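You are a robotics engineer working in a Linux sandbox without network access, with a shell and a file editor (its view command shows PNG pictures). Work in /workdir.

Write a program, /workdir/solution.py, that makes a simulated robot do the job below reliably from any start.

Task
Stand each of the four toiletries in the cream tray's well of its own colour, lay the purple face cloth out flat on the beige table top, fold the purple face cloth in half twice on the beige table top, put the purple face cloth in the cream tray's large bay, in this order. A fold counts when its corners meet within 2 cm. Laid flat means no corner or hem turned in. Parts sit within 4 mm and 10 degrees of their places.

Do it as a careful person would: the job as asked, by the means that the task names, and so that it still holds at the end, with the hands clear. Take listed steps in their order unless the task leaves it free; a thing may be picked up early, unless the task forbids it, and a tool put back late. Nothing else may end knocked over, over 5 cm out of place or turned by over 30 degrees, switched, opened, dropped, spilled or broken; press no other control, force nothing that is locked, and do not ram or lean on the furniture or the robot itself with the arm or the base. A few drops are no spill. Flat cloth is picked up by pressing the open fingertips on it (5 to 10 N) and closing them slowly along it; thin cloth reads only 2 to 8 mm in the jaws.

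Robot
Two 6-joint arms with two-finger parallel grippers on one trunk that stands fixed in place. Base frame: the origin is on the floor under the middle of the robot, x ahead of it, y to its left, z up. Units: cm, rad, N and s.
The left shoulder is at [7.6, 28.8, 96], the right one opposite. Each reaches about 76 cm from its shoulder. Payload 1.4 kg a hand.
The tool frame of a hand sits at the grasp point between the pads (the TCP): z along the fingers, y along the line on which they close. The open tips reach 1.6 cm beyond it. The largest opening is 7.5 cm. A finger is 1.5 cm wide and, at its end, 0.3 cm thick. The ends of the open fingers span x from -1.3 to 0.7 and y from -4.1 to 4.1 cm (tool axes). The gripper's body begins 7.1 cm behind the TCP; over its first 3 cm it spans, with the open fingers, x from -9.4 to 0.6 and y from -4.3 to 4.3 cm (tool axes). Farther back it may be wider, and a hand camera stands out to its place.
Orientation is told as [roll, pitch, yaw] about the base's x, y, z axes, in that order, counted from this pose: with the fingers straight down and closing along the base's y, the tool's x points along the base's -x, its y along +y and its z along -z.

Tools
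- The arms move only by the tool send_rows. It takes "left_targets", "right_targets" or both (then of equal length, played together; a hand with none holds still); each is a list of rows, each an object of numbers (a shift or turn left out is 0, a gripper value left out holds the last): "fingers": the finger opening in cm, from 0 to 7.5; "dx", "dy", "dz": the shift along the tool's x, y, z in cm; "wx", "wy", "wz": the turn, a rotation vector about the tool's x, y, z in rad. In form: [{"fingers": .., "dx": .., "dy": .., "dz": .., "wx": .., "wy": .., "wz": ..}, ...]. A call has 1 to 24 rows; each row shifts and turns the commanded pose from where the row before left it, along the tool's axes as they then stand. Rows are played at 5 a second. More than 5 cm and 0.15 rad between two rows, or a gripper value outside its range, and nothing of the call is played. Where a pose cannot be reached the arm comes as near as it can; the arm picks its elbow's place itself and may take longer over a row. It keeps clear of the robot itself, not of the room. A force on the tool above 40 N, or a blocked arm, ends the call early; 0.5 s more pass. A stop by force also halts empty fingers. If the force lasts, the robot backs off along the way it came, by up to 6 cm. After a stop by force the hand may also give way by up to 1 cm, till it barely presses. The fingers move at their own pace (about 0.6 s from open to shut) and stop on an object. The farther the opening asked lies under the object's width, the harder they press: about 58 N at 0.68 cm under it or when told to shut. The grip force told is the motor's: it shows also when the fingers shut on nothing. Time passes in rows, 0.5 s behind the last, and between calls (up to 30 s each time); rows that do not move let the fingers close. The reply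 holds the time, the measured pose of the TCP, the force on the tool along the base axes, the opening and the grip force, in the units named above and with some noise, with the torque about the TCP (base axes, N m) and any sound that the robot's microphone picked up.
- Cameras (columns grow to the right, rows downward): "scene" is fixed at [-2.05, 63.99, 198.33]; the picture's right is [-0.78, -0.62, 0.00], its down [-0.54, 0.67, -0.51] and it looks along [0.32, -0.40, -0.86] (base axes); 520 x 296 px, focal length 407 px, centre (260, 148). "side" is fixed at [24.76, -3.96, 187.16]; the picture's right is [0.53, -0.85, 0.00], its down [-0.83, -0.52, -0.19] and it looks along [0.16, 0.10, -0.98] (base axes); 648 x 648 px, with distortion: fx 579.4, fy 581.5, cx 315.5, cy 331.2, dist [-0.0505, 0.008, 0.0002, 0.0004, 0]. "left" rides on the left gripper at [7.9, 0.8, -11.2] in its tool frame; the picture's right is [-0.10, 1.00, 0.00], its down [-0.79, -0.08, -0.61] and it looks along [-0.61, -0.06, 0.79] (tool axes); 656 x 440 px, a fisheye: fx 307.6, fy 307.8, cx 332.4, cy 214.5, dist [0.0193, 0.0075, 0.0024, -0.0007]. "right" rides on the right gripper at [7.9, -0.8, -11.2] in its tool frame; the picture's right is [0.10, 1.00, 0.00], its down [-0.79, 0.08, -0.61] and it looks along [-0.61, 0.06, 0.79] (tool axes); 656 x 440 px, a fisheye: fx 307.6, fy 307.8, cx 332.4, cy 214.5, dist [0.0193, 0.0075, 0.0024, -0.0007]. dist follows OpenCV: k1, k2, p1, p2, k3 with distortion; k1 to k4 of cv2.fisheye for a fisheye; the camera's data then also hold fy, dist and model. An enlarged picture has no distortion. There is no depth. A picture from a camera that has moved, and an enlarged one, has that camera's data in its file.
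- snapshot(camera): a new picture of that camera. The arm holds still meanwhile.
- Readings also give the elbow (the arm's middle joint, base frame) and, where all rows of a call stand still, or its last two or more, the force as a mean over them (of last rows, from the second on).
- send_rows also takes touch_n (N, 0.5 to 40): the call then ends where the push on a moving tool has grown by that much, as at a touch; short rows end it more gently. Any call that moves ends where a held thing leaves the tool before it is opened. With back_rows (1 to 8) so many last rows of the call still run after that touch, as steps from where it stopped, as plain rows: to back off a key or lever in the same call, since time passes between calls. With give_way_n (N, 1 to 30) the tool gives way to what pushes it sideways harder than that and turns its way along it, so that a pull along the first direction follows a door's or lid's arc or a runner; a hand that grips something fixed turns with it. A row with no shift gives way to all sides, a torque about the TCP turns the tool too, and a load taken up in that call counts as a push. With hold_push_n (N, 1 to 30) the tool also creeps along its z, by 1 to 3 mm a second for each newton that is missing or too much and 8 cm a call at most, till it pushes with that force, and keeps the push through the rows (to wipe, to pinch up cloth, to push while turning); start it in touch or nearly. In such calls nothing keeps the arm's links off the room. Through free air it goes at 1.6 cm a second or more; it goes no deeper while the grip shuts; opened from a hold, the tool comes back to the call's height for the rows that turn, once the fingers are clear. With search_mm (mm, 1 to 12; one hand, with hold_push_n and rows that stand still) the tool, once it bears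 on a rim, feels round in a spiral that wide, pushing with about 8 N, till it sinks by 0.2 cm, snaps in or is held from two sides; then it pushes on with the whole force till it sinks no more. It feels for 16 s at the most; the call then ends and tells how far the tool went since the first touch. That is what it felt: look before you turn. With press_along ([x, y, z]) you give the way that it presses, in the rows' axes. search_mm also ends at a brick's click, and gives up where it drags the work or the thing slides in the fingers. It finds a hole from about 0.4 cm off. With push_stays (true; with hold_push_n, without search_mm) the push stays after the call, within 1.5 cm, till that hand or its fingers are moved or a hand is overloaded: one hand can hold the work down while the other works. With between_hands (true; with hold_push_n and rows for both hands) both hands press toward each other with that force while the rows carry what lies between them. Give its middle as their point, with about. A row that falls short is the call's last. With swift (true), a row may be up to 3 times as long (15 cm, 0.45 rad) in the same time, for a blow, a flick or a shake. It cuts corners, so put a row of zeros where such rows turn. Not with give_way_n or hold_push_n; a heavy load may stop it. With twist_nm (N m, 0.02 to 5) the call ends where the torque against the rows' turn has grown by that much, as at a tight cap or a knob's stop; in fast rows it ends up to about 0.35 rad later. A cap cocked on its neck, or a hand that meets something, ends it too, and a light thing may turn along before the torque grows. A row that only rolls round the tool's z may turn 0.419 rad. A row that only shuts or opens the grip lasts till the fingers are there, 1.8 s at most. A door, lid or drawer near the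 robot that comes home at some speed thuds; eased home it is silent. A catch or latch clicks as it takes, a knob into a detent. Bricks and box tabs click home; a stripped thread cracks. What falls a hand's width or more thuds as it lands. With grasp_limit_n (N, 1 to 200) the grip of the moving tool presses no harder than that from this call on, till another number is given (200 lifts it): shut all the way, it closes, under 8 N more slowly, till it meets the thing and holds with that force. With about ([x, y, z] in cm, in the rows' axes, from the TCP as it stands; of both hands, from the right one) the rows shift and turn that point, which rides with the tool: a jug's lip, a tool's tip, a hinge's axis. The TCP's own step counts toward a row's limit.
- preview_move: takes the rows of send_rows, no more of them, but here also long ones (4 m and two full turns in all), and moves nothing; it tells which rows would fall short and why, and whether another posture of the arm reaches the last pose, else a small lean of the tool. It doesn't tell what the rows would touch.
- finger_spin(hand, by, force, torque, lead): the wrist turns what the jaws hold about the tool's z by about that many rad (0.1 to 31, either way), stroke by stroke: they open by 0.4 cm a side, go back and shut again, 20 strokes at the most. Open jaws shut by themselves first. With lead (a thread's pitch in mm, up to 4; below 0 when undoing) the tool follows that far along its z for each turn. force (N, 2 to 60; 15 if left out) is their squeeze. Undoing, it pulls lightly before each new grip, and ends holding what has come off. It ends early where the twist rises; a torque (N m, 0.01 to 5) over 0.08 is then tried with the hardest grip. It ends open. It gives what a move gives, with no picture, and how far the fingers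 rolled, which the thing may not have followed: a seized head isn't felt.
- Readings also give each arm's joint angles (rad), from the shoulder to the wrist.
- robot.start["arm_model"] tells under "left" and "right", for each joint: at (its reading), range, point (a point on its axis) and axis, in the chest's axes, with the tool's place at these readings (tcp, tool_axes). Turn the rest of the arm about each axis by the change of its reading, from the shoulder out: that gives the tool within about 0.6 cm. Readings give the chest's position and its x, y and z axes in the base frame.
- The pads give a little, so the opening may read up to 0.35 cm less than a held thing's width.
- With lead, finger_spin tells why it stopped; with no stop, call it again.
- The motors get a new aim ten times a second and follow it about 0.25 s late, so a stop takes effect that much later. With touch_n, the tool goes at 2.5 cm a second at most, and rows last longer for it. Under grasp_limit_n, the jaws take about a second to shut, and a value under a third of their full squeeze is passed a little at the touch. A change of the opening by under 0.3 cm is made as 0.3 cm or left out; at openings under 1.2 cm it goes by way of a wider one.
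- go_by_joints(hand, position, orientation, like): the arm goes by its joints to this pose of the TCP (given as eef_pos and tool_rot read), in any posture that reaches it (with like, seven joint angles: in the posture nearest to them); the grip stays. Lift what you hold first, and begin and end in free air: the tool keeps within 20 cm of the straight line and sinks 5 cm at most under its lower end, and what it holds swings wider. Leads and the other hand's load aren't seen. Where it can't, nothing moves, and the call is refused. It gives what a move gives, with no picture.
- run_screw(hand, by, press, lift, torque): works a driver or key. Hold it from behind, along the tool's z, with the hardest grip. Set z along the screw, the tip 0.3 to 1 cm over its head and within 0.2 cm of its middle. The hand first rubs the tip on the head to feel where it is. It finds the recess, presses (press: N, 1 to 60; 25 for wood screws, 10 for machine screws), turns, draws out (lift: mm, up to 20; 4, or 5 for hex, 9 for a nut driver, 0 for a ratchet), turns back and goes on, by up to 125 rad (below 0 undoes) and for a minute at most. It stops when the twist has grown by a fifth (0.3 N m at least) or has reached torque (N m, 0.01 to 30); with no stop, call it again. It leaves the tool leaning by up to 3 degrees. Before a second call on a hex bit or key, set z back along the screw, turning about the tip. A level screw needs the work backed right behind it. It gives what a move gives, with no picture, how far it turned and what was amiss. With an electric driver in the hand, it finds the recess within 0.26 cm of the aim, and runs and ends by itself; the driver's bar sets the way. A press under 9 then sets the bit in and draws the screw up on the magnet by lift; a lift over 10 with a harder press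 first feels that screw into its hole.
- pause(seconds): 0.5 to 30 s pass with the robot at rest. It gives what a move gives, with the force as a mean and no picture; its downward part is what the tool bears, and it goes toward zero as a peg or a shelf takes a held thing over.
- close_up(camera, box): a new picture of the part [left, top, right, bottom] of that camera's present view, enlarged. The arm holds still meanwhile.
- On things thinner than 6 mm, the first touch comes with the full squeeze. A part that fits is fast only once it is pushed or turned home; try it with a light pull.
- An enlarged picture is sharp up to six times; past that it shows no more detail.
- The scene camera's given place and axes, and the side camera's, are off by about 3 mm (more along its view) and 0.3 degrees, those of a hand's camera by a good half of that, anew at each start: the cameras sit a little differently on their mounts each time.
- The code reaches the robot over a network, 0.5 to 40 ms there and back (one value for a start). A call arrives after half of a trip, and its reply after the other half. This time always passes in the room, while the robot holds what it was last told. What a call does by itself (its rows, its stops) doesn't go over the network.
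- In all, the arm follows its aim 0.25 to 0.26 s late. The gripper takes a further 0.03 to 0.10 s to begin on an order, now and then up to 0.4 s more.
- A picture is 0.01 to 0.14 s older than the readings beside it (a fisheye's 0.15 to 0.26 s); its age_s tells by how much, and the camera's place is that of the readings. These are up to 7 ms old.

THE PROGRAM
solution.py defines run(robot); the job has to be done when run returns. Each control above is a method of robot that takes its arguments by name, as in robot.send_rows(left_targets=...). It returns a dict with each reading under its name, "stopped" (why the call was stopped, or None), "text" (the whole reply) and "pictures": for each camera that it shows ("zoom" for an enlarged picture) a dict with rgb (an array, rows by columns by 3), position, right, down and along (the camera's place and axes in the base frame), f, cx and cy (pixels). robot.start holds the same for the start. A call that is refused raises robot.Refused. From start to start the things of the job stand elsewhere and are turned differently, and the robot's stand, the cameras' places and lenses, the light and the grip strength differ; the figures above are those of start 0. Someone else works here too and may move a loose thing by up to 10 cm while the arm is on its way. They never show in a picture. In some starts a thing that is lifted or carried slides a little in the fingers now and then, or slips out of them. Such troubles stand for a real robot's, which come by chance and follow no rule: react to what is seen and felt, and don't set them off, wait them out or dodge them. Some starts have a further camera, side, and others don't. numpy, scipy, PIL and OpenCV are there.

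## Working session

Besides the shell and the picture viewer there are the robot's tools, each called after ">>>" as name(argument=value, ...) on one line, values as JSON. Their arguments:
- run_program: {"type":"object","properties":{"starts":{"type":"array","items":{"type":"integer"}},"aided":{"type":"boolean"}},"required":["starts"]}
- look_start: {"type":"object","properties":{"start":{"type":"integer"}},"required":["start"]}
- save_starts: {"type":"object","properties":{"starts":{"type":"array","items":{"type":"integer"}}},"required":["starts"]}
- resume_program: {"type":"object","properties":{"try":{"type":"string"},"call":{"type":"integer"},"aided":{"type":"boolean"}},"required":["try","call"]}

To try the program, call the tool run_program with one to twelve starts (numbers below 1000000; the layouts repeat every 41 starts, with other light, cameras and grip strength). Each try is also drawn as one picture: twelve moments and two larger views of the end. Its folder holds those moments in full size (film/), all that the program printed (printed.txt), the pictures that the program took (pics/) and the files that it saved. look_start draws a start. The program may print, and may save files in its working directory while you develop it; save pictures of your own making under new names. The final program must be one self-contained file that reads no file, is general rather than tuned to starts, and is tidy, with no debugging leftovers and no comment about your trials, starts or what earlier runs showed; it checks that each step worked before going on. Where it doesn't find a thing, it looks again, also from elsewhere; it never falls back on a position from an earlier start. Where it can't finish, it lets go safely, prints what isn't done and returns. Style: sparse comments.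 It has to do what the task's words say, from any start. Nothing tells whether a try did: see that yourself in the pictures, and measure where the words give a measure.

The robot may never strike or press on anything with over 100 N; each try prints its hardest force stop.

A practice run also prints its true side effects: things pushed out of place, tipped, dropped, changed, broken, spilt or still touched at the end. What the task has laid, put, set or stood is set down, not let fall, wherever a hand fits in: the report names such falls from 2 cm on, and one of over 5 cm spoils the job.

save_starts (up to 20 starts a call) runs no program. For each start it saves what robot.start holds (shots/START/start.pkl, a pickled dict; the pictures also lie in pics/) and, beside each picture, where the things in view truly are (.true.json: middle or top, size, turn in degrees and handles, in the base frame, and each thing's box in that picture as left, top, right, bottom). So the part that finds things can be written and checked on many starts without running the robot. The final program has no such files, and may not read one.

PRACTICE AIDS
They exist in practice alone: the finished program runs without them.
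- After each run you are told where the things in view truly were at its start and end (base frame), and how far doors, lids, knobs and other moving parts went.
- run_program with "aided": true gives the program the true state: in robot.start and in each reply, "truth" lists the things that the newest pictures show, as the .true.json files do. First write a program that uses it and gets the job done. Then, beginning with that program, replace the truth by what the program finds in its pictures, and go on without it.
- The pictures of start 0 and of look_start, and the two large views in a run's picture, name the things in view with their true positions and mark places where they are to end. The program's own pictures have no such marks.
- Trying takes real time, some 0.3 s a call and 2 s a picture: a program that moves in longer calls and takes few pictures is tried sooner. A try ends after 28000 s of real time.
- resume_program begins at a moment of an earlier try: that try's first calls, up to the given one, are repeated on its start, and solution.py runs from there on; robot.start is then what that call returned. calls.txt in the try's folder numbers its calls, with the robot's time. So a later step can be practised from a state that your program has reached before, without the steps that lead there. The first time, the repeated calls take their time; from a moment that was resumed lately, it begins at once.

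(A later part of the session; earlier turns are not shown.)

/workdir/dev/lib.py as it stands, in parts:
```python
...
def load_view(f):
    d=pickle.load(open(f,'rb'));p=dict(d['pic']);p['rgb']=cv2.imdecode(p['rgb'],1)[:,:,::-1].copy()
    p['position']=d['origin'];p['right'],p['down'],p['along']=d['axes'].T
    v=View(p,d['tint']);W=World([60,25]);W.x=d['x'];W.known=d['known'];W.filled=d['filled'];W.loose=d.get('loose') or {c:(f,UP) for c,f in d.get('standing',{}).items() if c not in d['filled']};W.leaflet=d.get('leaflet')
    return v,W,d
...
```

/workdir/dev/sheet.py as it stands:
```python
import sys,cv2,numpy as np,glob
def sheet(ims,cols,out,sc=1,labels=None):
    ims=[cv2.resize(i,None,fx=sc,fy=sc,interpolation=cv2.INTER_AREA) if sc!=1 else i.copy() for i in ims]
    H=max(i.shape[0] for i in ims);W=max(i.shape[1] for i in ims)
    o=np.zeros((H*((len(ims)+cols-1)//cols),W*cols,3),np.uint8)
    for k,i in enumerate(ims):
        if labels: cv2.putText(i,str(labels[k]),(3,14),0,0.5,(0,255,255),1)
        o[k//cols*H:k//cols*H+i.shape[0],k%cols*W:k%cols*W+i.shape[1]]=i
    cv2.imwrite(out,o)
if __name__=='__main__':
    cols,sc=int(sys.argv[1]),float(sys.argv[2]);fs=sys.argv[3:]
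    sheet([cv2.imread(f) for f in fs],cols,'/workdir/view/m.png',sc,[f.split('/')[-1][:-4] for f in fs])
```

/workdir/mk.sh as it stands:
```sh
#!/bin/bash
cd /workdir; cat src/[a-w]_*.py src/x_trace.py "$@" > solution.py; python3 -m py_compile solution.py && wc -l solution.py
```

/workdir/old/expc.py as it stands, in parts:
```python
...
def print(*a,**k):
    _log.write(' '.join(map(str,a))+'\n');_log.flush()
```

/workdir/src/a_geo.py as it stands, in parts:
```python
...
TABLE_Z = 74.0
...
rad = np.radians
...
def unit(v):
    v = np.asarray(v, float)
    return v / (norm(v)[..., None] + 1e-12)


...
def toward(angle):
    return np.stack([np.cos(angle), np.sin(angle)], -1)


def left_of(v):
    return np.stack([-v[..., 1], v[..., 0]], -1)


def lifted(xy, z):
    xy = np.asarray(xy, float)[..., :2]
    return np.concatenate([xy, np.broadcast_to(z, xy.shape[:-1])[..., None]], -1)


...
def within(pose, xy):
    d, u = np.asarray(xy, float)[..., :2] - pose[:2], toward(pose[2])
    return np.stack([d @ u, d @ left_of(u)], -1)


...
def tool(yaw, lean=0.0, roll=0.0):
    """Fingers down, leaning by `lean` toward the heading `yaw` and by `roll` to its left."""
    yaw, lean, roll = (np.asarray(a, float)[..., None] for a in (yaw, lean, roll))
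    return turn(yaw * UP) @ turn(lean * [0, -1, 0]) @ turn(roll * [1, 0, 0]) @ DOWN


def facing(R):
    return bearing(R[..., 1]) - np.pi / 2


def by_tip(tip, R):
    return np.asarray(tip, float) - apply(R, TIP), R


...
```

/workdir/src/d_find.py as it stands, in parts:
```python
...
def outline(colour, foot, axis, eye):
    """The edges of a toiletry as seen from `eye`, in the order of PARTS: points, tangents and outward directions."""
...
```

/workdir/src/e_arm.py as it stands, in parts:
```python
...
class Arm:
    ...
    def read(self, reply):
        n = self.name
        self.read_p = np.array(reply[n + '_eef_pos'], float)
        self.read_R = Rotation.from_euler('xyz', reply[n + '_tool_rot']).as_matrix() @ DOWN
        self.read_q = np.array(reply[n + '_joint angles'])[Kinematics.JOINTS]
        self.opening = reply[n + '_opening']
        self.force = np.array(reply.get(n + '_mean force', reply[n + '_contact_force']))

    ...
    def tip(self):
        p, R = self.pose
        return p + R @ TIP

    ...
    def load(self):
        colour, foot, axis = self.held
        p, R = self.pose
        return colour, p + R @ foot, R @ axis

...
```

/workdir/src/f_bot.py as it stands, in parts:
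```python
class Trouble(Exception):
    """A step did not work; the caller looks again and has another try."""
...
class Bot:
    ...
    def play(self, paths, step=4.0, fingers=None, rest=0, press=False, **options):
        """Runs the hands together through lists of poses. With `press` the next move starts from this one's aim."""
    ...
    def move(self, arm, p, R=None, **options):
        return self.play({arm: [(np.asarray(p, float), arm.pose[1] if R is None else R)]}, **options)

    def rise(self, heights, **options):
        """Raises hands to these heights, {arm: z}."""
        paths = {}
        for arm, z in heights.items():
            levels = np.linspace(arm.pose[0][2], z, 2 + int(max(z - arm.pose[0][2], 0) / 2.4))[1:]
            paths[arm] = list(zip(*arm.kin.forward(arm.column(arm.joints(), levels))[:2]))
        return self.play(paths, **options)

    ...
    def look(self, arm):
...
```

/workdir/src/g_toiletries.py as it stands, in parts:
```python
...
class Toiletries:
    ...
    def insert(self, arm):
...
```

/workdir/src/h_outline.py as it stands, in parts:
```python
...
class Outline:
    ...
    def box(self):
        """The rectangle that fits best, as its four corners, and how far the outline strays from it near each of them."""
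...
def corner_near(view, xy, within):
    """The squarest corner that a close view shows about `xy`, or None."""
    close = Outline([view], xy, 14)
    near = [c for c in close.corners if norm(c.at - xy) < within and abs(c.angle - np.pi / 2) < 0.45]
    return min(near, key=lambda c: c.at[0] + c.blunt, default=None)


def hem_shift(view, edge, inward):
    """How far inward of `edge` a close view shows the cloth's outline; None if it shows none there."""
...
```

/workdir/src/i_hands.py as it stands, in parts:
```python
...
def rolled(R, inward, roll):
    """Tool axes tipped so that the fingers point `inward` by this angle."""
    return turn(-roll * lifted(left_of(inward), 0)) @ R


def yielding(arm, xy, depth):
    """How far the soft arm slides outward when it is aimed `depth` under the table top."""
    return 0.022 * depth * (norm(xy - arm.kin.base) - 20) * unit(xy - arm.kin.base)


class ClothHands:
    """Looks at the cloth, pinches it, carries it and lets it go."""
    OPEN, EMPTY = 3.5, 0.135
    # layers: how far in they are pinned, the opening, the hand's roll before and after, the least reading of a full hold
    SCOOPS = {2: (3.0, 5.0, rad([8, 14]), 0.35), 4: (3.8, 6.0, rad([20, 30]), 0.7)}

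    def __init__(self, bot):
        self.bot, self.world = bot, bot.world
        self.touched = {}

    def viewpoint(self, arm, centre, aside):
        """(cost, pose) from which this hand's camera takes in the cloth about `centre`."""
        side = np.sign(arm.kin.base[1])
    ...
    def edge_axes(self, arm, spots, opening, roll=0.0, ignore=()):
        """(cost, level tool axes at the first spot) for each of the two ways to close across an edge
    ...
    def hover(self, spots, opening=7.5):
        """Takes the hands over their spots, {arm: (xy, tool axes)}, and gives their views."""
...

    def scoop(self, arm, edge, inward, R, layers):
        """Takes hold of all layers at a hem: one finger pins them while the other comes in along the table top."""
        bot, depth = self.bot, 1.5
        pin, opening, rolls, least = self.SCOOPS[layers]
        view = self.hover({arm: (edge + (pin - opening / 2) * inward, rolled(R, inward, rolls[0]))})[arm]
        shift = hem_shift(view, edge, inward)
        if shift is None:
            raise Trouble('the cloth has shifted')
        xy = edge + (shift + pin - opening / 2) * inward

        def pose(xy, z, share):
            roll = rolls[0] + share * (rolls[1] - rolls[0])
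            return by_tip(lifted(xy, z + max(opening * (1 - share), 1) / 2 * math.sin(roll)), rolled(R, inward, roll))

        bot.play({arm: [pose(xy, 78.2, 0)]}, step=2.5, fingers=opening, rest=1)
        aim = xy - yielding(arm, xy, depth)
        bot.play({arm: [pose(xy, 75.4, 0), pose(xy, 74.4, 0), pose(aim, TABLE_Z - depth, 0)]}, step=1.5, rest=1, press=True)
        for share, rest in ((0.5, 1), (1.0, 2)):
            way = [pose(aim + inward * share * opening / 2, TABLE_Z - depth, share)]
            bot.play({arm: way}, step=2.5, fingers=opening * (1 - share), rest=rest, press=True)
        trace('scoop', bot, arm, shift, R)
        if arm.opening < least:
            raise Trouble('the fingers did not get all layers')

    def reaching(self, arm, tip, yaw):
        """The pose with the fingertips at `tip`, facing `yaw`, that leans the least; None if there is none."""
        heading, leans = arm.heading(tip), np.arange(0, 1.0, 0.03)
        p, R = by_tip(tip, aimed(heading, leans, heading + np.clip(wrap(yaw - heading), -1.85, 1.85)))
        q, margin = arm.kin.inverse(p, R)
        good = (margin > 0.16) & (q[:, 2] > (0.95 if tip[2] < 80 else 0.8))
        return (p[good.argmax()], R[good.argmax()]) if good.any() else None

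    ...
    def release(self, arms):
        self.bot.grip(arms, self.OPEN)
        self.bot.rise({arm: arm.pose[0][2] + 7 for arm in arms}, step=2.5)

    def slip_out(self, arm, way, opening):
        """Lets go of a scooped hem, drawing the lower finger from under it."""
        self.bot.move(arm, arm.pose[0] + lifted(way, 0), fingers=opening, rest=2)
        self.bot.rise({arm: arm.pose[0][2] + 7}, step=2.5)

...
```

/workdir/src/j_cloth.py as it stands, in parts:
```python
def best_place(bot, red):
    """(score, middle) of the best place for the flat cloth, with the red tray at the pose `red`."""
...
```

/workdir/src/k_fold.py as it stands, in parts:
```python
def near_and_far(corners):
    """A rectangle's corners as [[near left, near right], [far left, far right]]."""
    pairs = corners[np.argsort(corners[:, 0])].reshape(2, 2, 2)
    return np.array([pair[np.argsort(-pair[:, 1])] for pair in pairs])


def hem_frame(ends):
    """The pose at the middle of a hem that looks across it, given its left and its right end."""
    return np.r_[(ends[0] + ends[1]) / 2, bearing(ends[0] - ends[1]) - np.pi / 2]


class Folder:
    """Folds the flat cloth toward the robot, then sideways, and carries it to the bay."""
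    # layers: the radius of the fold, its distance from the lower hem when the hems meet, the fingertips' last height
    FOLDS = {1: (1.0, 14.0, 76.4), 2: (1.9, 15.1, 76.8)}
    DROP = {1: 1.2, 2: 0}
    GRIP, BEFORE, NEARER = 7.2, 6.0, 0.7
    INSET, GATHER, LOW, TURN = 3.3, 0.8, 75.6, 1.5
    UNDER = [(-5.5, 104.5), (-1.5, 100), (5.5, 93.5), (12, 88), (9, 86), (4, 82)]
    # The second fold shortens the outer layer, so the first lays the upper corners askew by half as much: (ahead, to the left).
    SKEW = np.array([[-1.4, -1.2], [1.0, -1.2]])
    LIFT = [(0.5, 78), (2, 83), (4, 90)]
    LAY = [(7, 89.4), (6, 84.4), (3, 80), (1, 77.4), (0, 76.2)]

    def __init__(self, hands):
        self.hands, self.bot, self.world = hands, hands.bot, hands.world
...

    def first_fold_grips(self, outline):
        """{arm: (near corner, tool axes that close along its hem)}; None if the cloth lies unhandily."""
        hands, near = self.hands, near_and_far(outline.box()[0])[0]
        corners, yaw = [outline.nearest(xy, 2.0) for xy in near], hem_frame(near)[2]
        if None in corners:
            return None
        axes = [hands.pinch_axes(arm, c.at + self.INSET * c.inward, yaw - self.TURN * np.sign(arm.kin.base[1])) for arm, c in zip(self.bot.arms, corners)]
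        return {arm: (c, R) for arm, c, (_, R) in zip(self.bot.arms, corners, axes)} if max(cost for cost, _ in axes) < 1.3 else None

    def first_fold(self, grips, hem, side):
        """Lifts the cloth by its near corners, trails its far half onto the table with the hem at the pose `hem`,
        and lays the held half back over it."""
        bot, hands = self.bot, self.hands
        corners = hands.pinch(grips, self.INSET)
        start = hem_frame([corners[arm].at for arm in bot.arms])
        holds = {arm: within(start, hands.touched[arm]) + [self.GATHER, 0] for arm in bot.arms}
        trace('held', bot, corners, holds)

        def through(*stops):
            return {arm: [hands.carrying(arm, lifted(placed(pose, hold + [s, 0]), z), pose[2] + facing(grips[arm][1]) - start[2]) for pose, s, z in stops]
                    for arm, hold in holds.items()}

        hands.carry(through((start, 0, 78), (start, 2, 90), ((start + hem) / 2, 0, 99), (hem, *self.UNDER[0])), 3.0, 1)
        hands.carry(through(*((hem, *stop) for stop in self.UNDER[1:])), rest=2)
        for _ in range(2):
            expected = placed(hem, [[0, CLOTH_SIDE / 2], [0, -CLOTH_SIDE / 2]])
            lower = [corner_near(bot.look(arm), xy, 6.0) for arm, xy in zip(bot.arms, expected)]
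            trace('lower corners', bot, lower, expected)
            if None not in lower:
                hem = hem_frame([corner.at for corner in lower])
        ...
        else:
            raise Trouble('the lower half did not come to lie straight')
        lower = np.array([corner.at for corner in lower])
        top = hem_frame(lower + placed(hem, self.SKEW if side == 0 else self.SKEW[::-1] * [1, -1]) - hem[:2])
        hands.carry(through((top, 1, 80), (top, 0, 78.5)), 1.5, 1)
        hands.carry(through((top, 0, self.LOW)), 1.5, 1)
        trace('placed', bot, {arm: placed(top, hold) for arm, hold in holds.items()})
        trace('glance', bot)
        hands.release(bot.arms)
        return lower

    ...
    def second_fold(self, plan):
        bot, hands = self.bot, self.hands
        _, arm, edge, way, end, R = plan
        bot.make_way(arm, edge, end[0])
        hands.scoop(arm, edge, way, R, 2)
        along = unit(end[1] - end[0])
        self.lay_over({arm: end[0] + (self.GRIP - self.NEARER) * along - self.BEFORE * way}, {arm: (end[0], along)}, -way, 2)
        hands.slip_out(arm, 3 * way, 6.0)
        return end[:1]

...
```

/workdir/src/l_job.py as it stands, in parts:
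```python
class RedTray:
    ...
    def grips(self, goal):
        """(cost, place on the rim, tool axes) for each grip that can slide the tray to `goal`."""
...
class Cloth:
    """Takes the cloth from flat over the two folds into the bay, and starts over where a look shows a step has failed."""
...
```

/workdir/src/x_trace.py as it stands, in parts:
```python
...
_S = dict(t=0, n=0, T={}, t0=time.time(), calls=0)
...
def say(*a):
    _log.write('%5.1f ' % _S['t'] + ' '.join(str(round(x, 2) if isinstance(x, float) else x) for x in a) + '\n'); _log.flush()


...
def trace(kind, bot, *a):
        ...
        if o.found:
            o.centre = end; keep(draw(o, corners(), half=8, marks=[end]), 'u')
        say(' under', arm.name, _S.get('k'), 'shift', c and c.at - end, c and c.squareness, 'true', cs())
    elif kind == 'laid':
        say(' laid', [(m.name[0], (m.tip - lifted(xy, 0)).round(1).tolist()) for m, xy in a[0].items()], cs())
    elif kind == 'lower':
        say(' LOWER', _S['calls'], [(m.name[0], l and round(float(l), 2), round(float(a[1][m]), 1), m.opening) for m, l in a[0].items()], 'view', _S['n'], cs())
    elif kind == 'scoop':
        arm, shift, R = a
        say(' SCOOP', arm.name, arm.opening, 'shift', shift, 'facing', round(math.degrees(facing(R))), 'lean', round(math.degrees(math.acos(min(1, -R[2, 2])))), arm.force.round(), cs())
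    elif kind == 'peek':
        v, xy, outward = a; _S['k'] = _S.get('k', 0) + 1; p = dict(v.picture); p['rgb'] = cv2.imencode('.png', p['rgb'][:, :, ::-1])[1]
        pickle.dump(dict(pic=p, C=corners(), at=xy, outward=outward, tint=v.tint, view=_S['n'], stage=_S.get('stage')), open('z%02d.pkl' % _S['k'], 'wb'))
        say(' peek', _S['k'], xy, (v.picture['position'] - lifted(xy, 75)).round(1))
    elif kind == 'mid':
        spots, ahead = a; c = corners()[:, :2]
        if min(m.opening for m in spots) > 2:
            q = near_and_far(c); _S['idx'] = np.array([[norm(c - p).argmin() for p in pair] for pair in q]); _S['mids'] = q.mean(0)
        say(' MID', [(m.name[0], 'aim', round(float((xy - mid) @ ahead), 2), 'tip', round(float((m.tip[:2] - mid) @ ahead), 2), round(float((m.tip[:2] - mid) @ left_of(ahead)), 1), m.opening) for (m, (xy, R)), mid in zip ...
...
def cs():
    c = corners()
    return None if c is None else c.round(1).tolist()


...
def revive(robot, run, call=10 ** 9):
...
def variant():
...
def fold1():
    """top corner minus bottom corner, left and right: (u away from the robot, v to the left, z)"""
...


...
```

View /workdir/view/m.png

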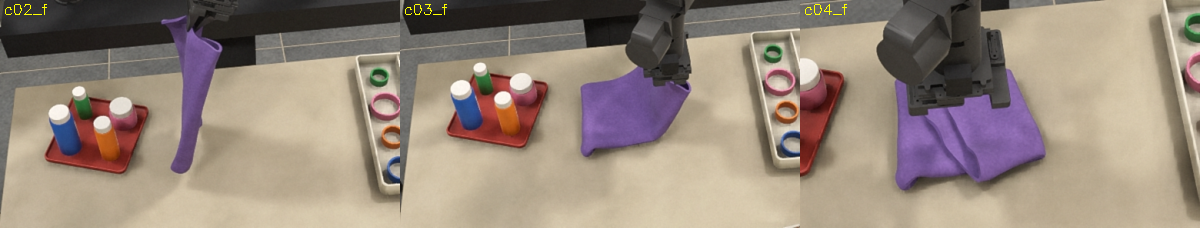

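```bash
cd /workdir; sed -n 100,165p src/a_geo.py | head -24; python3 - <<'E'
s=open('src/i_hands.py').read()
a=s.index("    def scoop(self"); b=s.index("    def reaching(")
s=s[:a]+'''    def over_hems(self, hems, layers):
        """Takes the hands over their places on a hem, {arm: (xy, inward, level tool axes)}, and gives their views."""
        pin, opening, rolls, _ = self.SCOOPS[layers]
        return self.hover({arm: (xy + (pin - opening / 2) * inward, rolled(R, inward, rolls[0])) for arm, (xy, inward, R) in hems.items()})

    def close_under(self, hems, layers):
        """Takes hold of all layers at a hem: one finger pins them while the other comes in along the table top."""
        bot, depth = self.bot, 1.5
        pin, opening, rolls, least = self.SCOOPS[layers]

        def through(share, *heights):
            roll, width, ways = rolls[0] + share * (rolls[1] - rolls[0]), opening * (1 - share), {}
            for arm, (edge, inward, R) in hems.items():
                xy = edge + (pin - width / 2) * inward
                ways[arm] = [by_tip(lifted(xy - yielding(arm, xy, max(TABLE_Z - z, 0)), z + max(width, 1) / 2 * math.sin(roll)), rolled(R, inward, roll))
                             for z in heights]
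            return ways

        bot.play(through(0, 78.2), step=2.5, fingers=opening, rest=1)
        bot.play(through(0, 75.4, 74.4, TABLE_Z - depth), step=1.5, rest=1, press=True)
        for share, rest in ((0.5, 1), (1.0, 2)):
            bot.play(through(share, TABLE_Z - depth), step=2.5, fingers=opening * (1 - share), rest=rest, press=True)
        trace('scoop', bot, hems)
        if min(arm.opening for arm in hems) < least:
            raise Trouble('the fingers did not get all layers')

    def scoop(self, arm, edge, inward, R, layers):
        shift = hem_shift(self.over_hems({arm: (edge, inward, R)}, layers)[arm], edge, inward)
        if shift is None:
            raise Trouble('the cloth has shifted')
        self.close_under({arm: (edge + shift * inward, inward, R)}, layers)

'''+s[b:]
s=s.replace("SCOOPS = {2:","SCOOPS = {1: (2.0, 4.0, rad([5, 12]), 0.135), 2:")
s=s.replace('''    def slip_out(self, arm, way, opening):
        """Lets go of a scooped hem, drawing the lower finger from under it."""
        self.bot.move(arm, arm.pose[0] + lifted(way, 0), fingers=opening, rest=2)
        self.bot.rise({arm: arm.pose[0][2] + 7}, step=2.5)''','''    def slip_out(self, arms, way, opening):
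        """Lets go of a scooped hem, drawing the lower finger from under it."""
        self.bot.play({arm: [(arm.pose[0] + lifted(way, 0), arm.pose[1])] for arm in arms}, fingers=opening, rest=2)
        self.bot.rise({arm: arm.pose[0][2] + 7 for arm in arms}, step=2.5)''')
open('src/i_hands.py','w').write(s)
s=open('src/x_trace.py').read()
a=s.index("        arm, shift, R = a"); b=s.index("    elif kind == 'peek'")
s=s[:a]+'''        say(' SCOOP', [(m.name[0], m.opening, round(float((m.tip[:2] - e) @ i), 1), round(math.degrees(facing(R))), round(math.degrees(math.acos(min(1, -R[2, 2])))), m.force.round().tolist()) for m, (e, i, R) in a[0].items()], cs())
'''+s[b:]
open('src/x_trace.py','w').write(s)
s=open('src/k_fold.py').read()
s=s.replace("hands.slip_out(arm, 3 * way, 6.0)","hands.slip_out([arm], 3 * way, 6.0)")
a=s.index("    def first_fold_grips("); b=s.index("        trace('held'")
s=s[:a]+'''    def first_fold_grips(self, outline):
        """The near corners and {arm: tool axes that close across their hem}; None if the cloth lies unhandily."""
        hands, near, axes = self.hands, near_and_far(outline.box()[0])[0], {}
        pin, opening, rolls, _ = hands.SCOOPS[1]
        for arm, (xy, inward) in self.hem_spots(near).items():
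            options = hands.edge_axes(arm, [(xy + (pin - opening / 2) * inward, inward)], opening, rolls[0])
            options = [R for _, R in options if math.sin(facing(R)) * arm.kin.base[1] < 0]
            if not options:
                return None
            axes[arm] = options[0]
        return near, axes

    def hem_spots(self, ends):
        frame = hem_frame(ends)
        return {arm: (xy - outward * self.INSET * left_of(toward(frame[2])), toward(frame[2])) for arm, xy, outward in zip(self.bot.arms, ends, (1, -1))}

    def first_fold(self, near, axes, hem, side):
        """Lifts the cloth by its near hem, trails its far half onto the table with the hem at the pose `hem`,
        and lays the held half back over it."""
        bot, hands = self.bot, self.hands
        views = hands.over_hems({arm: (*spot, axes[arm]) for arm, spot in self.hem_spots(near).items()}, 1)
        corners = {arm: corner_near(views[arm], xy, 3.0) for arm, xy in zip(bot.arms, near)}
        if None in corners.values():
            raise Trouble('the cloth has shifted')
        near = np.array([corner.at for corner in corners.values()])
        start, spots = hem_frame(near), self.hem_spots(near)
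        hands.close_under({arm: (*spot, axes[arm]) for arm, spot in spots.items()}, 1)
        holds = {arm: within(start, xy) + [self.GATHER, 0] for arm, (xy, _) in spots.items()}
'''+s[b:]
s=s.replace("facing(grips[arm][1])","facing(axes[arm])")
s=s.replace("        hands.release(bot.arms)\n        return lower","        hands.slip_out(bot.arms, -self.SLIP * toward(top[2]), self.WIDE)\n        return lower")
s=s.replace("INSET, GATHER, LOW, TURN = 3.3, 0.8, 75.6, 1.5","INSET, GATHER, LOW, SLIP, WIDE = 3.1, 2.6, 75.6, 2.0, 4.5")
open('src/k_fold.py','w').write(s)
E
cat > src/y_lab.py <<'E'


def run(robot):
    bot = revive(robot, '044_start76', 56); k = variant()
    cloth = Cloth(bot, corners()[:, :2].mean(0)); hands, folder = cloth.hands, cloth.folder
    pin = [2.0, 2.0, 2.0, 2.0][k]
    hands.SCOOPS[1] = (pin, 4.0, rad([5, 12]), 0.135)
    try:
        o = cloth.look(); place = best_place(bot, bot.world.pose('red'))[1]; side = 0; _S['filming'] = True
        cloth.open_corners = folder.first_fold(*folder.first_fold_grips(o), np.array([32.5, place[1], 0]), side); cloth.centre = cloth.open_corners.mean(0) + [7, 0]
        say('F1', _S['calls'], _S['n'], *fold1())
        for arm in bot.arms: bot.look(arm)
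    except Exception as e:
        trace('trouble', None, e)
    print(_S['t'], _S['calls'], round(time.time() - _S['t0']))
E
rm -rf view/lock*; ./mk.sh src/y_lab.py
```

```text
def tool(yaw, lean=0.0, roll=0.0):
    """Fingers down, leaning by `lean` toward the heading `yaw` and by `roll` to its left."""
    yaw, lean, roll = (np.asarray(a, float)[..., None] for a in (yaw, lean, roll))
    return turn(yaw * UP) @ turn(lean * [0, -1, 0]) @ turn(roll * [1, 0, 0]) @ DOWN


def facing(R):
    return bearing(R[..., 1]) - np.pi / 2


def by_tip(tip, R):
    return np.asarray(tip, float) - apply(R, TIP), R


def blend(a, b, t):
    t = np.asarray(t, float)[..., None]
    return a[0] + (b[0] - a[0]) * t, a[1] @ turn(rotvec(a[1].T @ b[1]) * t)


class Kinematics:
    JOINTS = [0, 1, 3, 4, 5, 6]

    def __init__(self, model, chest):
        j = self.JOINTS
2588 solution.py
```

>>> resume_program(try="044_start76", call=56, aided=true)

```text
start 76: the program ran to its end; ended at 105 s after 7 calls; force stops 0; side effects: none; picture: runs/054_start76/film.png
truly, at the start (base frame, cm): cream shower kit tray middle [39.2, 40.5, 75.7], turned -92.0 degrees; shower gel bottle middle [36.5, -30.9, 79.8], turned -109.0 degrees; shampoo bottle middle [39.0, -23.3, 79.3], turned -109.0 degrees; hand cream jar middle [31.4, -20.8, 76.9], turned -109.0 degrees; deodorant stick middle [28.9, -28.3, 78.1], turned -109.0 degrees; purple face cloth middle [58.8, -30.9, 75.8], its own corners [[58.9, -29.1, 74.3], [70.1, -24.6, 74.3], [53.0, -39.1, 74.3], [43.4, -26.6, 74.4]], 40% lying open; beige table top top [59.5, 18.0, 74.0], turned -90.0 degrees; cream tray's large bay top [39.4, 44.8, 74.4], turned -92.0 degrees; red toiletry tray middle [34.0, -25.8,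 74.6], turned -109.0 degrees; glass cleaner spray middle [42.8, -59.0, 99.0], turned -6.0 degrees; glass cleaner trigger middle [39.4, -58.6, 108.2], turned to -0.0 degrees (shut 0.0, open 20.0); sanitiser trigger middle [52.4, -57.8, 108.2], turned to -0.0 degrees (shut 0.0, open 20.0); sanitiser spray middle [55.8, -58.1, 99.0], turned -5.0 degrees
truly, at the end (base frame, cm): cream shower kit tray middle [39.2, 40.5, 75.7], turned -92.0 degrees; shower gel bottle middle [36.5, -30.9, 79.8], turned -109.0 degrees; shampoo bottle middle [39.0, -23.3, 79.3], turned -109.0 degrees; hand cream jar middle [31.4, -20.8, 76.9], turned -109.0 degrees; deodorant stick middle [28.9, -28.3, 78.1], turned -109.0 degrees; purple face cloth middle [44.1, 4.9, 74.3], its own corners [[58.8, 19.5, 75.0], [58.2, -10.1, 74.3], [29.0, -9.5, 74.5], [29.4, 19.7, 75.2]], 100% lying open; beige table top top [59.5, 18.0, 74.0], turned -90.0 degrees; cream tray's large bay top [39.4, 44.8, 74.4], turned -92.0 degrees; red toiletry tray middle [34.0, -25.8, 74.6], turned -109.0 degrees
truly, parts that move: glass cleaner trigger turns from 0 (shut) to 20 (open) degrees: -0 at the start, -0 to -0 on the way, -0 at the end; sanitiser trigger turns from 0 (shut) to 20 (open) degrees: -0 at the start, -0 to -0 on the way, -0 at the end
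105.0 7 18
```

```bash
cd /workdir; grep -v " look\|FILM\|pose" runs/054_start76/log.txt | cut -c1-260 | tail -19; ls runs/054_start76/v*
```

```text
 98.5   send 1 [('l', 3, [32.98, 19.73, 101.1], 7.45, [3.0, -1.0, 2.0]), ('r', 3, [33.12, -9.76, 101.22], 7.51, [4.0, 3.0, 2.0])] 
 98.5 OUTLINE 1 seen 1.0 area 1.03 open 1.0 [[58.8, 19.5, 75.0], [58.2, -10.1, 74.3], [29.0, -9.5, 74.5], [29.4, 19.7, 75.2]] call 3
102.0   send 4 [('l', 13, [30.5, 17.5, 85.17], 7.45, [2.0, -2.0, 1.0]), ('r', 13, [30.31, -7.0, 85.66], 7.51, [-1.0, -1.0, 3.0])] row 9 (row 9: the arm would meet the other arm; short by 0.3 cm and 0.017 rad)
102.8   send 5 [('l', 4, [30.47, 17.45, 85.17], 7.45, [-0.0, -1.0, -0.0])] row 1 (row 1: the arm would meet the other arm; short by 1.7 cm and 0.122 rad)
104.2   send 6 [('r', 4, [29.42, -6.75, 82.51], 7.51, [1.0, 1.0, 1.0])] 
105.0   send 7 [('l', 4, [30.23, 17.4, 84.68], 7.45, [2.0, -2.0, -1.0])] row 1 (row 1: the arm would meet the other arm; short by 1.2 cm and 0.087 rad)
105.0 TROUBLE 7 a hand falls short: row 1 (row 1: the arm would meet the other arm; short by 1.2 cm and 0.087 rad) 
runs/054_start76/v001.pkl
runs/054_start76/v002.pkl
```

```bash
cd /workdir; python3 - <<'E'
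s=open('src/k_fold.py').read()
s=s.replace("axes[arm] = options[0]","axes[arm] = tool(facing(options[0]), max(math.acos(min(-options[0][2, 2], 1)), self.LEAN))")
s=s.replace("INSET, GATHER, LOW, SLIP, WIDE = 3.1, 2.6, 75.6, 2.0, 4.5","INSET, GATHER, LOW, SLIP, WIDE, LEAN = 2.3, 2.6, 75.6, 2.0, 4.5, 0.1")
open('src/k_fold.py','w').write(s)
E
rm -rf view/lock*; ./mk.sh src/y_lab.py
```

```text
2588 solution.py
```

>>> resume_program(try="044_start76", call=56, aided=true)

```text
start 76: the program ran to its end; ended at 127 s after 28 calls; force stops 1, the hardest at 40 N; side effects: none; picture: runs/055_start76/film.png
truly, at the start (base frame, cm): cream shower kit tray middle [39.2, 40.5, 75.7], turned -92.0 degrees; shower gel bottle middle [36.5, -30.9, 79.8], turned -109.0 degrees; shampoo bottle middle [39.0, -23.3, 79.3], turned -109.0 degrees; hand cream jar middle [31.4, -20.8, 76.9], turned -109.0 degrees; deodorant stick middle [28.9, -28.3, 78.1], turned -109.0 degrees; purple face cloth middle [58.8, -30.9, 75.8], its own corners [[58.9, -29.1, 74.3], [70.1, -24.6, 74.3], [53.0, -39.1, 74.3], [43.4, -26.6, 74.4]], 40% lying open; beige table top top [59.5, 18.0, 74.0], turned -90.0 degrees; cream tray's large bay top [39.4, 44.8, 74.4], turned -92.0 degrees; red toiletry tray middle [34.0, -25.8, 74.6], turned -109.0 degrees; glass cleaner spray middle [42.8, -59.0, 99.0], turned -6.0 degrees; glass cleaner trigger middle [39.4, -58.6, 108.2], turned to -0.0 degrees (shut 0.0, open 20.0); sanitiser trigger middle [52.4, -57.8, 108.2], turned to -0.0 degrees (shut 0.0, open 20.0); sanitiser spray middle [55.8, -58.1, 99.0], turned -5.0 degrees
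truly, at the end (base frame, cm): cream shower kit tray middle [39.2, 40.5, 75.7], turned -92.0 degrees; shower gel bottle middle [36.5, -30.9, 79.8], turned -109.0 degrees; shampoo bottle middle [39.0, -23.3, 79.3], turned -109.0 degrees; hand cream jar middle [31.4, -20.8, 76.9], turned -109.0 degrees; deodorant stick middle [28.9, -28.3, 78.1], turned -109.0 degrees; purple face cloth middle [35.3, 5.4, 74.8], its own corners [[31.3, 20.5, 74.3], [32.0, -9.0, 74.3], [30.1, -9.6, 75.9], [29.5, 19.5, 76.7]], 46% lying open; beige table top top [59.5, 18.0, 74.0], turned -90.0 degrees; cream tray's large bay top [39.4, 44.8, 74.4], turned -92.0 degrees; red toiletry tray middle [34.0, -25.8, 74.6], turned -109.0 degrees
truly, parts that move: glass cleaner trigger turns from 0 (shut) to 20 (open) degrees: -0 at the start, -0 to -0 on the way, -0 at the end; sanitiser trigger turns from 0 (shut) to 20 (open) degrees: -0 at the start, -0 to -0 on the way, -0 at the end
126.9 28 128
```

```bash
cd /workdir; grep -v " look\|FILM\|pose" runs/055_start76/log.txt | cut -c1-260 | tail -19; ls runs/055_start76/v*
```

```text
107.1   send 9 [('l', 2, [30.03, 17.62, 75.68], 2.0, [-4.0, -2.0, 21.0]), ('r', 2, [29.21, -7.38, 75.89], 2.02, [-1.0, 3.0, 16.0])] 
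108.3   send 10 [('l', 3, [32.71, 16.95, 75.65], 0.22, [-5.0, -1.0, 18.0]), ('r', 3, [31.11, -6.95, 75.86], 0.34, [-4.0, -0.0, 14.0])] 
108.3  SCOOP [('l', 0.22, 3.5, -90, 6, [-5.0, -1.0, 18.0]), ('r', 0.34, 2.3, -270, 6, [-4.0, -0.0, 14.0])] [[58.1, 19.2, 75.0], [56.7, -10.3, 74.3], [31.2, -8.4, 75.2], [32.5, 18.2, 75.5]]
108.3  HELD [('l', [2.6, 12.02], 0.22), ('r', [2.6, -12.02], 0.34)]
111.9   send 11 [('l', 15, [29.22, 17.42, 106.01], 0.22, [0.0, -0.0, -2.0]), ('r', 15, [29.43, -7.62, 105.68], 0.31, [2.0, 0.0, 1.0])] 
116.0   send 12 [('l', 18, [39.45, 17.04, 83.42], 0.22, [3.0, -2.0, -1.0]), ('r', 18, [39.28, -7.06, 83.23], 0.31, [5.0, 4.0, -1.0])] 
116.0  UNDER 14 6 [([-3.6, 0.7], np.float64(0.78)), ([-3.9, 0.9], np.float64(0.81))] ('err', [[-2.5, -0.0], [-3.3, 0.1]], [[31.4, 20.5, 74.3], [31.9, -9.0, 74.3]])
117.7   send 15 [('l', 9, [37.78, 17.07, 83.07], 0.22, [3.0, -1.0, -1.0]), ('r', 9, [37.25, -6.98, 82.65], 0.31, [3.0, 4.0, 0.0])] row 2 (row 2: the arm would meet the other arm; short by 0.9 cm and 0.0 rad)
118.6   send 16 [('l', 7, [35.98, 16.89, 82.33], 0.22, [1.0, -0.0, -1.0]), ('r', 7, [35.63, -7.2, 81.74], 0.31, [5.0, 4.0, -2.0])] row 2 (row 2: the arm would meet the other arm; short by 0.9 cm and 0.0 rad)
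119.5   send 17 [('l', 6, [34.33, 16.97, 81.81], 0.22, [2.0, -2.0, -0.0]), ('r', 6, [34.15, -7.23, 81.15], 0.31, [2.0, 2.0, -0.0])] row 2 (row 2: the arm would meet the other arm; short by 0.7 cm and 0.0 rad)
120.5   send 18 [('l', 5, [32.72, 16.84, 81.11], 0.22, [2.0, -2.0, -0.0]), ('r', 5, [33.05, -7.31, 80.67], 0.31, [5.0, 5.0, -1.0])] row 2 (row 2: the arm would meet the other arm; short by 0.4 cm and 0.0 rad)
121.2   send 19 [('l', 5, [32.41, 16.91, 80.72], 0.22, [4.0, -4.0, -0.0]), ('r', 5, [32.91, -7.38, 80.08], 0.31, [-4.0, -1.0, 2.0])] row 1 (row 1: the arm would meet the other arm; short by 0.4 cm and 0.0 rad)
122.0   send 20 [('l', 4, [32.35, 16.86, 80.68], 0.22, [1.0, -1.0, 1.0]), ('r', 4, [32.65, -7.23, 79.06], 0.31, [0.0, -0.0, 3.0])] row 1 (row 1: the arm would meet the other arm; short by 1.4 cm and 0.0 rad)
122.7   send 21 [('l', 4, [32.14, 16.83, 80.22], 0.22, [0.0, -1.0, 1.0]), ('r', 4, [32.39, -7.45, 78.42], 0.31, [-1.0, -0.0, 1.0])] row 1 (row 1: the arm would meet the other arm; short by 0.8 cm and 0.0 rad)
123.5   send 22 [('l', 4, [31.64, 16.89, 79.48], 0.22, [-1.0, -0.0, 1.0]), ('r', 4, [32.29, -7.41, 78.09], 0.31, [-3.0, -1.0, 2.0])] row 1 (row 1: the arm would meet the other arm; short by 0.3 cm and 0.0 rad)
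123.5  PLACED [('l', [1.4, -0.2, 77.9], 0.22), ('r', [0.3, 0.1, 76.5], 0.31)] ([[0.1, -2.0, 79.1, 74.3], [0.4, 0.3, 77.4, 74.3]], [[31.4, 20.5], [32.0, -9.0]])
125.8   send 25 [('l', 3, [30.17, 17.38, 79.17], 4.52, [1.0, 1.0, -2.0]), ('r', 3, [29.99, -8.63, 77.64], 4.52, [2.0, 2.0, -1.0])] row 1 (row 1: the arm would meet the other arm; short by 1.1 cm and 0.0 rad)
126.9   send 26 [('l', 3, [29.93, 17.44, 86.17], 4.52, [1.0, 1.0, -2.0]), ('r', 3, [29.97, -8.68, 84.47], 4.52, [1.0, -1.0, -1.0])] 
126.9 F1 26 8 [[-1.8, -1.0, 76.7, 74.3], [-1.9, -0.6, 75.9, 74.3]] hems 29.1 29.5 idx [3 2 0 1]
runs/055_start76/v001.pkl
runs/055_start76/v002.pkl
runs/055_start76/v003.pkl
runs/055_start76/v004.pkl
runs/055_start76/v005.pkl
runs/055_start76/v006.pkl
runs/055_start76/v007.pkl
runs/055_start76/v008.pkl
runs/055_start76/v009.pkl
runs/055_start76/v010.pkl
```

```bash
cd /workdir; cat dev/lib.py | head -50; cat > dev/mid.py <<'E'
import sys,glob,re; sys.path.insert(0,'dev')
from lib import *
E=[]
for d in sorted(glob.glob('runs/04[34]_*')):
    for l in open(d+'/log.txt'):
        if ' MID' in l and '7.' in l.split('sides')[0][-12:]:
            n=int(l.split('view')[1]); out=[]
            for k in (n-1,n):
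                v=load_view('%s/v%03d.pkl'%(d,k)); D=pickle.load(open('%s/v%03d.pkl'%(d,k),'rb'))
                if isinstance(v,tuple): v=v[0]
                C=np.array(D['T']['purple face cloth']['own_corners'])[:,:2]; q=near_and_far(C); j=0 if D['arm']=='left' else 1
                ahead=unit((q[1]-q[0]).sum(0)); inw=unit(q[0,1-j]-q[0,j])
                a=hem_shift(v,q[0,j]+5.5*inw,ahead); b=hem_shift(v,q[1,j]+5.5*inw,-ahead)
                out.append(None if a is None or b is None else (round((a-b)/2,2),round(a+b,2)))
                if out[-1]: E.append(out[-1])
            print(d[5:],n,out)
print(np.mean(E,0),np.std(E,0))
E
export OMP_NUM_THREADS=1; python3 dev/mid.py 2>&1 | sed 's/np.float64//g' | tail -32
```

```text
import sys,glob,pickle,time
sys.path[:0]=['/workdir/dev']
from sheet import sheet
for _f in sorted(glob.glob('/workdir/src/[a-w]_*.py')): exec(compile(open(_f).read(),_f,'exec'))
np.set_printoptions(suppress=True,linewidth=220,precision=2)


def load_view(f):
    d=pickle.load(open(f,'rb'));p=dict(d['pic']);p['rgb']=cv2.imdecode(p['rgb'],1)[:,:,::-1].copy()
    p['position']=d['origin'];p['right'],p['down'],p['along']=d['axes'].T
    v=View(p,d['tint']);W=World([60,25]);W.x=d['x'];W.known=d['known'];W.filled=d['filled'];W.loose=d.get('loose') or {c:(f,UP) for c,f in d.get('standing',{}).items() if c not in d['filled']};W.leaflet=d.get('leaflet')
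    return v,W,d
def show(imgs,cols=3,scale=1.0,name='m'):
    imgs=[cv2.resize(np.clip(i,0,255).astype(np.uint8),None,fx=scale,fy=scale,interpolation=cv2.INTER_AREA) for i in imgs]
    h=max(i.shape[0] for i in imgs);w=max(i.shape[1] for i in imgs);rows=-(-len(imgs)//cols);o=np.zeros((rows*h,cols*w,3),np.uint8)
    for k,i in enumerate(imgs):o[k//cols*h:k//cols*h+i.shape[0],k%cols*w:k%cols*w+i.shape[1]]=i if i.ndim==3 else i[...,None]
    cv2.imwrite('/workdir/view/%s.png'%name,o[:,:,::-1])
def draw(o,C=None,size=300,half=24,marks=()):
    g=np.stack(np.meshgrid(np.linspace(half,-half,size),np.linspace(half,-half,size)),-1)[...,::-1]+o.centre
    im=np.zeros((size,size,3))
    for v in o.views[::-1]:
        s=v.at(v.raw,lifted(g,74.3));ok=np.isfinite(s[...,0])&((v.at(v.hidden,lifted(g,74.3))<.5)|(im.sum(2)==0));im[ok]=s[ok]
    im=im.astype(np.uint8).copy();px=lambda p:tuple(((half-(np.array(p)[:2]-o.centre))[::-1]*size/2/half).astype(int).tolist())
    for p,s in zip(o.ring[::3],o.seen[::3]):im[min(max(px(p)[1],0),size-1),min(max(px(p)[0],0),size-1)]=(0,255,0) if s else (255,0,0)
    for c in o.corners:cv2.circle(im,px(c.at),3,(0,255,255),1);cv2.putText(im,'%.0f'%(10*c.squareness),px(c.at-3*c.inward),0,.4,(0,0,0),1)
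    if C is not None:
        for i,p in enumerate(C):cv2.circle(im,px(p),2,(255,255,0),-1);cv2.putText(im,str(i),px(np.array(p[:2])+[.5,-.7]),0,.35,(255,255,0),1)
    for p in marks:cv2.drawMarker(im,px(p),(255,0,0),1,8,1)
    return im


def raw_view(f):
    """view with its read pose, arm with its readings, and the saved record"""
    import re,os
    v,W,d=load_view(f);run=os.path.dirname(f);n=int(f[-7:-4])
    line=[l for l in open(run+'/log.txt') if ' look %d '%n in l][0];sl=np.radians(np.array(re.search(r'sl \[(.*?)\]',line).group(1).split(),float))
    start=pickle.load(open('/workdir/shots/%d/start.pkl'%(int(run.split('start')[1])%41),'rb'));arm=Arm(d['arm'],start,W);k=W.SLOT[d['arm']];x=W.x
    arm.slack=sl;p,R=d['pose'];arm.read_p,arm.read_R=p,R
    for _ in range(3):
        arm.read_q=arm.kin.inverse(arm.read_p,arm.read_R)[0];s,r=arm.error(arm.read_q,x[k:k+6],sl);arm.read_p,arm.read_R=p-s,r.T@R
    v.read_origin=arm.read_p+arm.read_R@(R.T@(v.origin-p)-x[k+9:k+12]);v.read_axes=arm.read_R@turn(x[k+6:k+9]).T@R.T@v.axes
    arm.held=d['held'];return v,arm,W,d
043_start10 20 [((-0.08), (-0.3)), ((0.1), (-0.83))]
043_start10 68 [((0.28), (0.04)), ((0.22), (0.44))]
043_start11 19 [((0.14), (-0.39)), ((-0.13), (-0.91))]
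043_start13 23 [((0.29), (-1.08)), ((0.03), (-0.55))]
043_start13 52 [((0.07), (-0.74)), ((0.1), (-0.4))]
043_start35 19 [((0.24), (-0.88)), ((0.44), (-0.25))]
043_start35 46 [((0.53), (-0.45)), ((0.42), (-0.26))]
043_start35 65 [((-0.14), (-0.5)), ((0.08), (-0.74))]
043_start36 19 [((0.38), (-0.27)), ((-0.04), (-0.66))]
043_start36 47 [((0.15), (-0.88)), ((0.08), (-1.05))]
043_start47 22 [((-0.0), (-0.6)), ((0.21), (-0.42))]
044_start54 23 [((0.18), (-0.61)), ((0.2), (-0.4))]
044_start54 57 [((-0.04), (-0.44)), ((0.09), (-0.48))]
044_start54 61 [((0.06), (-0.55)), ((0.09), (-0.78))]
044_start76 23 [((0.22), (-0.7)), ((0.39), (-0.49))]
044_start76 37 [((0.48), (-0.4)), ((0.35), (-0.46))]
044_start76 51 [((0.33), (-0.42)), ((0.4), (-0.24))]
044_start77 19 [((0.21), (-0.88)), ((-0.29), (-0.61))]
044_start88 27 [((0.15), (-0.6)), ((0.3), (-0.05))]
044_start88 54 [((0.05), (-0.81)), ((-0.08), (-0.31))]
044_start92 41 [((-0.36), (-0.05)), ((0.22), (-0.83))]
044_start92 51 [((0.05), (-0.7)), ((0.21), (-0.8))]
044_start92 61 [((0.07), (-0.46)), ((0.19), (-0.46))]
044_start93 18 [((0.18), (-0.96)), ((0.31), (-0.29))]
044_start93 28 [((0.15), (-0.6)), ((0.19), (-0.55))]
044_start93 57 [((0.08), (-0.15)), ((0.23), (-0.75))]
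044_start93 65 [((0.34), (-0.51)), ((0.3), (-0.29))]
[ 0.16 -0.52] [0.18 0.29]
```

```bash
cd /workdir; for d in runs/043_* runs/044_*; do grep " F1\| F2\|LOWER\|STOW\|F3" $d/log.txt | sed 's/hems.*//; s/view.*//' | cut -c1-200 | grep -B3 -A1 " F2" | grep -v "^--"; done | head -80
```

```text
263.8 F1 155 (4.5, 0, 77) [[-1.6, -0.1, 75.0, 74.3], [-1.3, -0.0, 74.7, 74.3]] 
397.1 F1 225 (4.5, 0, 76) [[-2.1, 0.5, 74.4, 74.3], [-1.9, 0.0, 74.6, 74.5]] 
421.5  LOWER 240 [('l', 14.77, 5.9, 0.77)] 
428.6 F2 246 0 L1 [34.3, -9.0, 74.3] L2..4 [[-1.9, 0.0, 74.3], [-2.2, 1.0, 75.6], [0.0, -1.5, 77.4]] spread 3.3
307.3 F1 169 (3.5, (0.2, -1.2), 77) [[-2.3, -1.9, 74.8, 74.5], [0.5, -1.8, 74.7, 74.3]] 
331.7  LOWER 184 [('l', 15.9, 6.2, 0.59)] 
333.6  LOWER 186 [('l', 15.45, 5.3, 0.59)] 
340.7 F2 192 0 L1 [33.3, -8.5, 74.3] L2..4 [[0.6, 1.9, 74.6], [0.3, 1.4, 75.2], [3.0, 0.7, 77.1]] spread 3.1
376.4 F1 206 (3.5, (0.2, -0.8), 78) [[-2.5, -1.4, 74.7, 74.4], [-0.4, -0.8, 75.0, 74.5]] 
396.6  LOWER 220 [('l', 16.73, 6.7, 0.42)] 
398.5  LOWER 222 [('l', 15.43, 4.3, 0.42)] 
405.6 F2 228 0 L1 [33.8, -13.5, 74.4] L2..4 [[-0.5, 0.8, 74.9], [-0.1, 1.1, 75.5], [1.5, -0.4, 76.5]] spread 2.3
454.4 STOWED [1.   0.03] [0.8, 1.2, 1.4, 2.1, 2.8, 3.4] [[38.1, 32.5, 78.6], [37.0, 34.3, 76.4], [37.4, 31.5, 76.9], [38.1, 31.1, 77.4]]
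160.5 F1 88 (3.5, (-0.7, 0.2), 78) [[-1.6, 0.8, 74.4, 74.3], [-3.8, 1.0, 74.3, 74.4]] 
401.9 F1 221 (3.5, (0.2, -1.0), 77) [[-3.1, -0.6, 74.4, 74.4], [-1.1, -0.2, 75.0, 74.4]] 
425.1  LOWER 236 [('l', 14.98, 6.2, 0.66)] 
432.3 F2 242 0 L1 [33.1, -11.6, 74.4] L2..4 [[-1.0, 0.1, 75.1], [0.0, 0.9, 75.9], [1.7, -1.1, 76.5]] spread 3.0
472.4 STOWED [1.   0.03] [1.8, 3.1, 3.6, 3.8, 6.5, 7.4] [[42.8, 33.8, 74.9], [46.4, 34.2, 75.1], [50.2, 34.6, 76.0], [49.0, 35.9, 78.1]]
```

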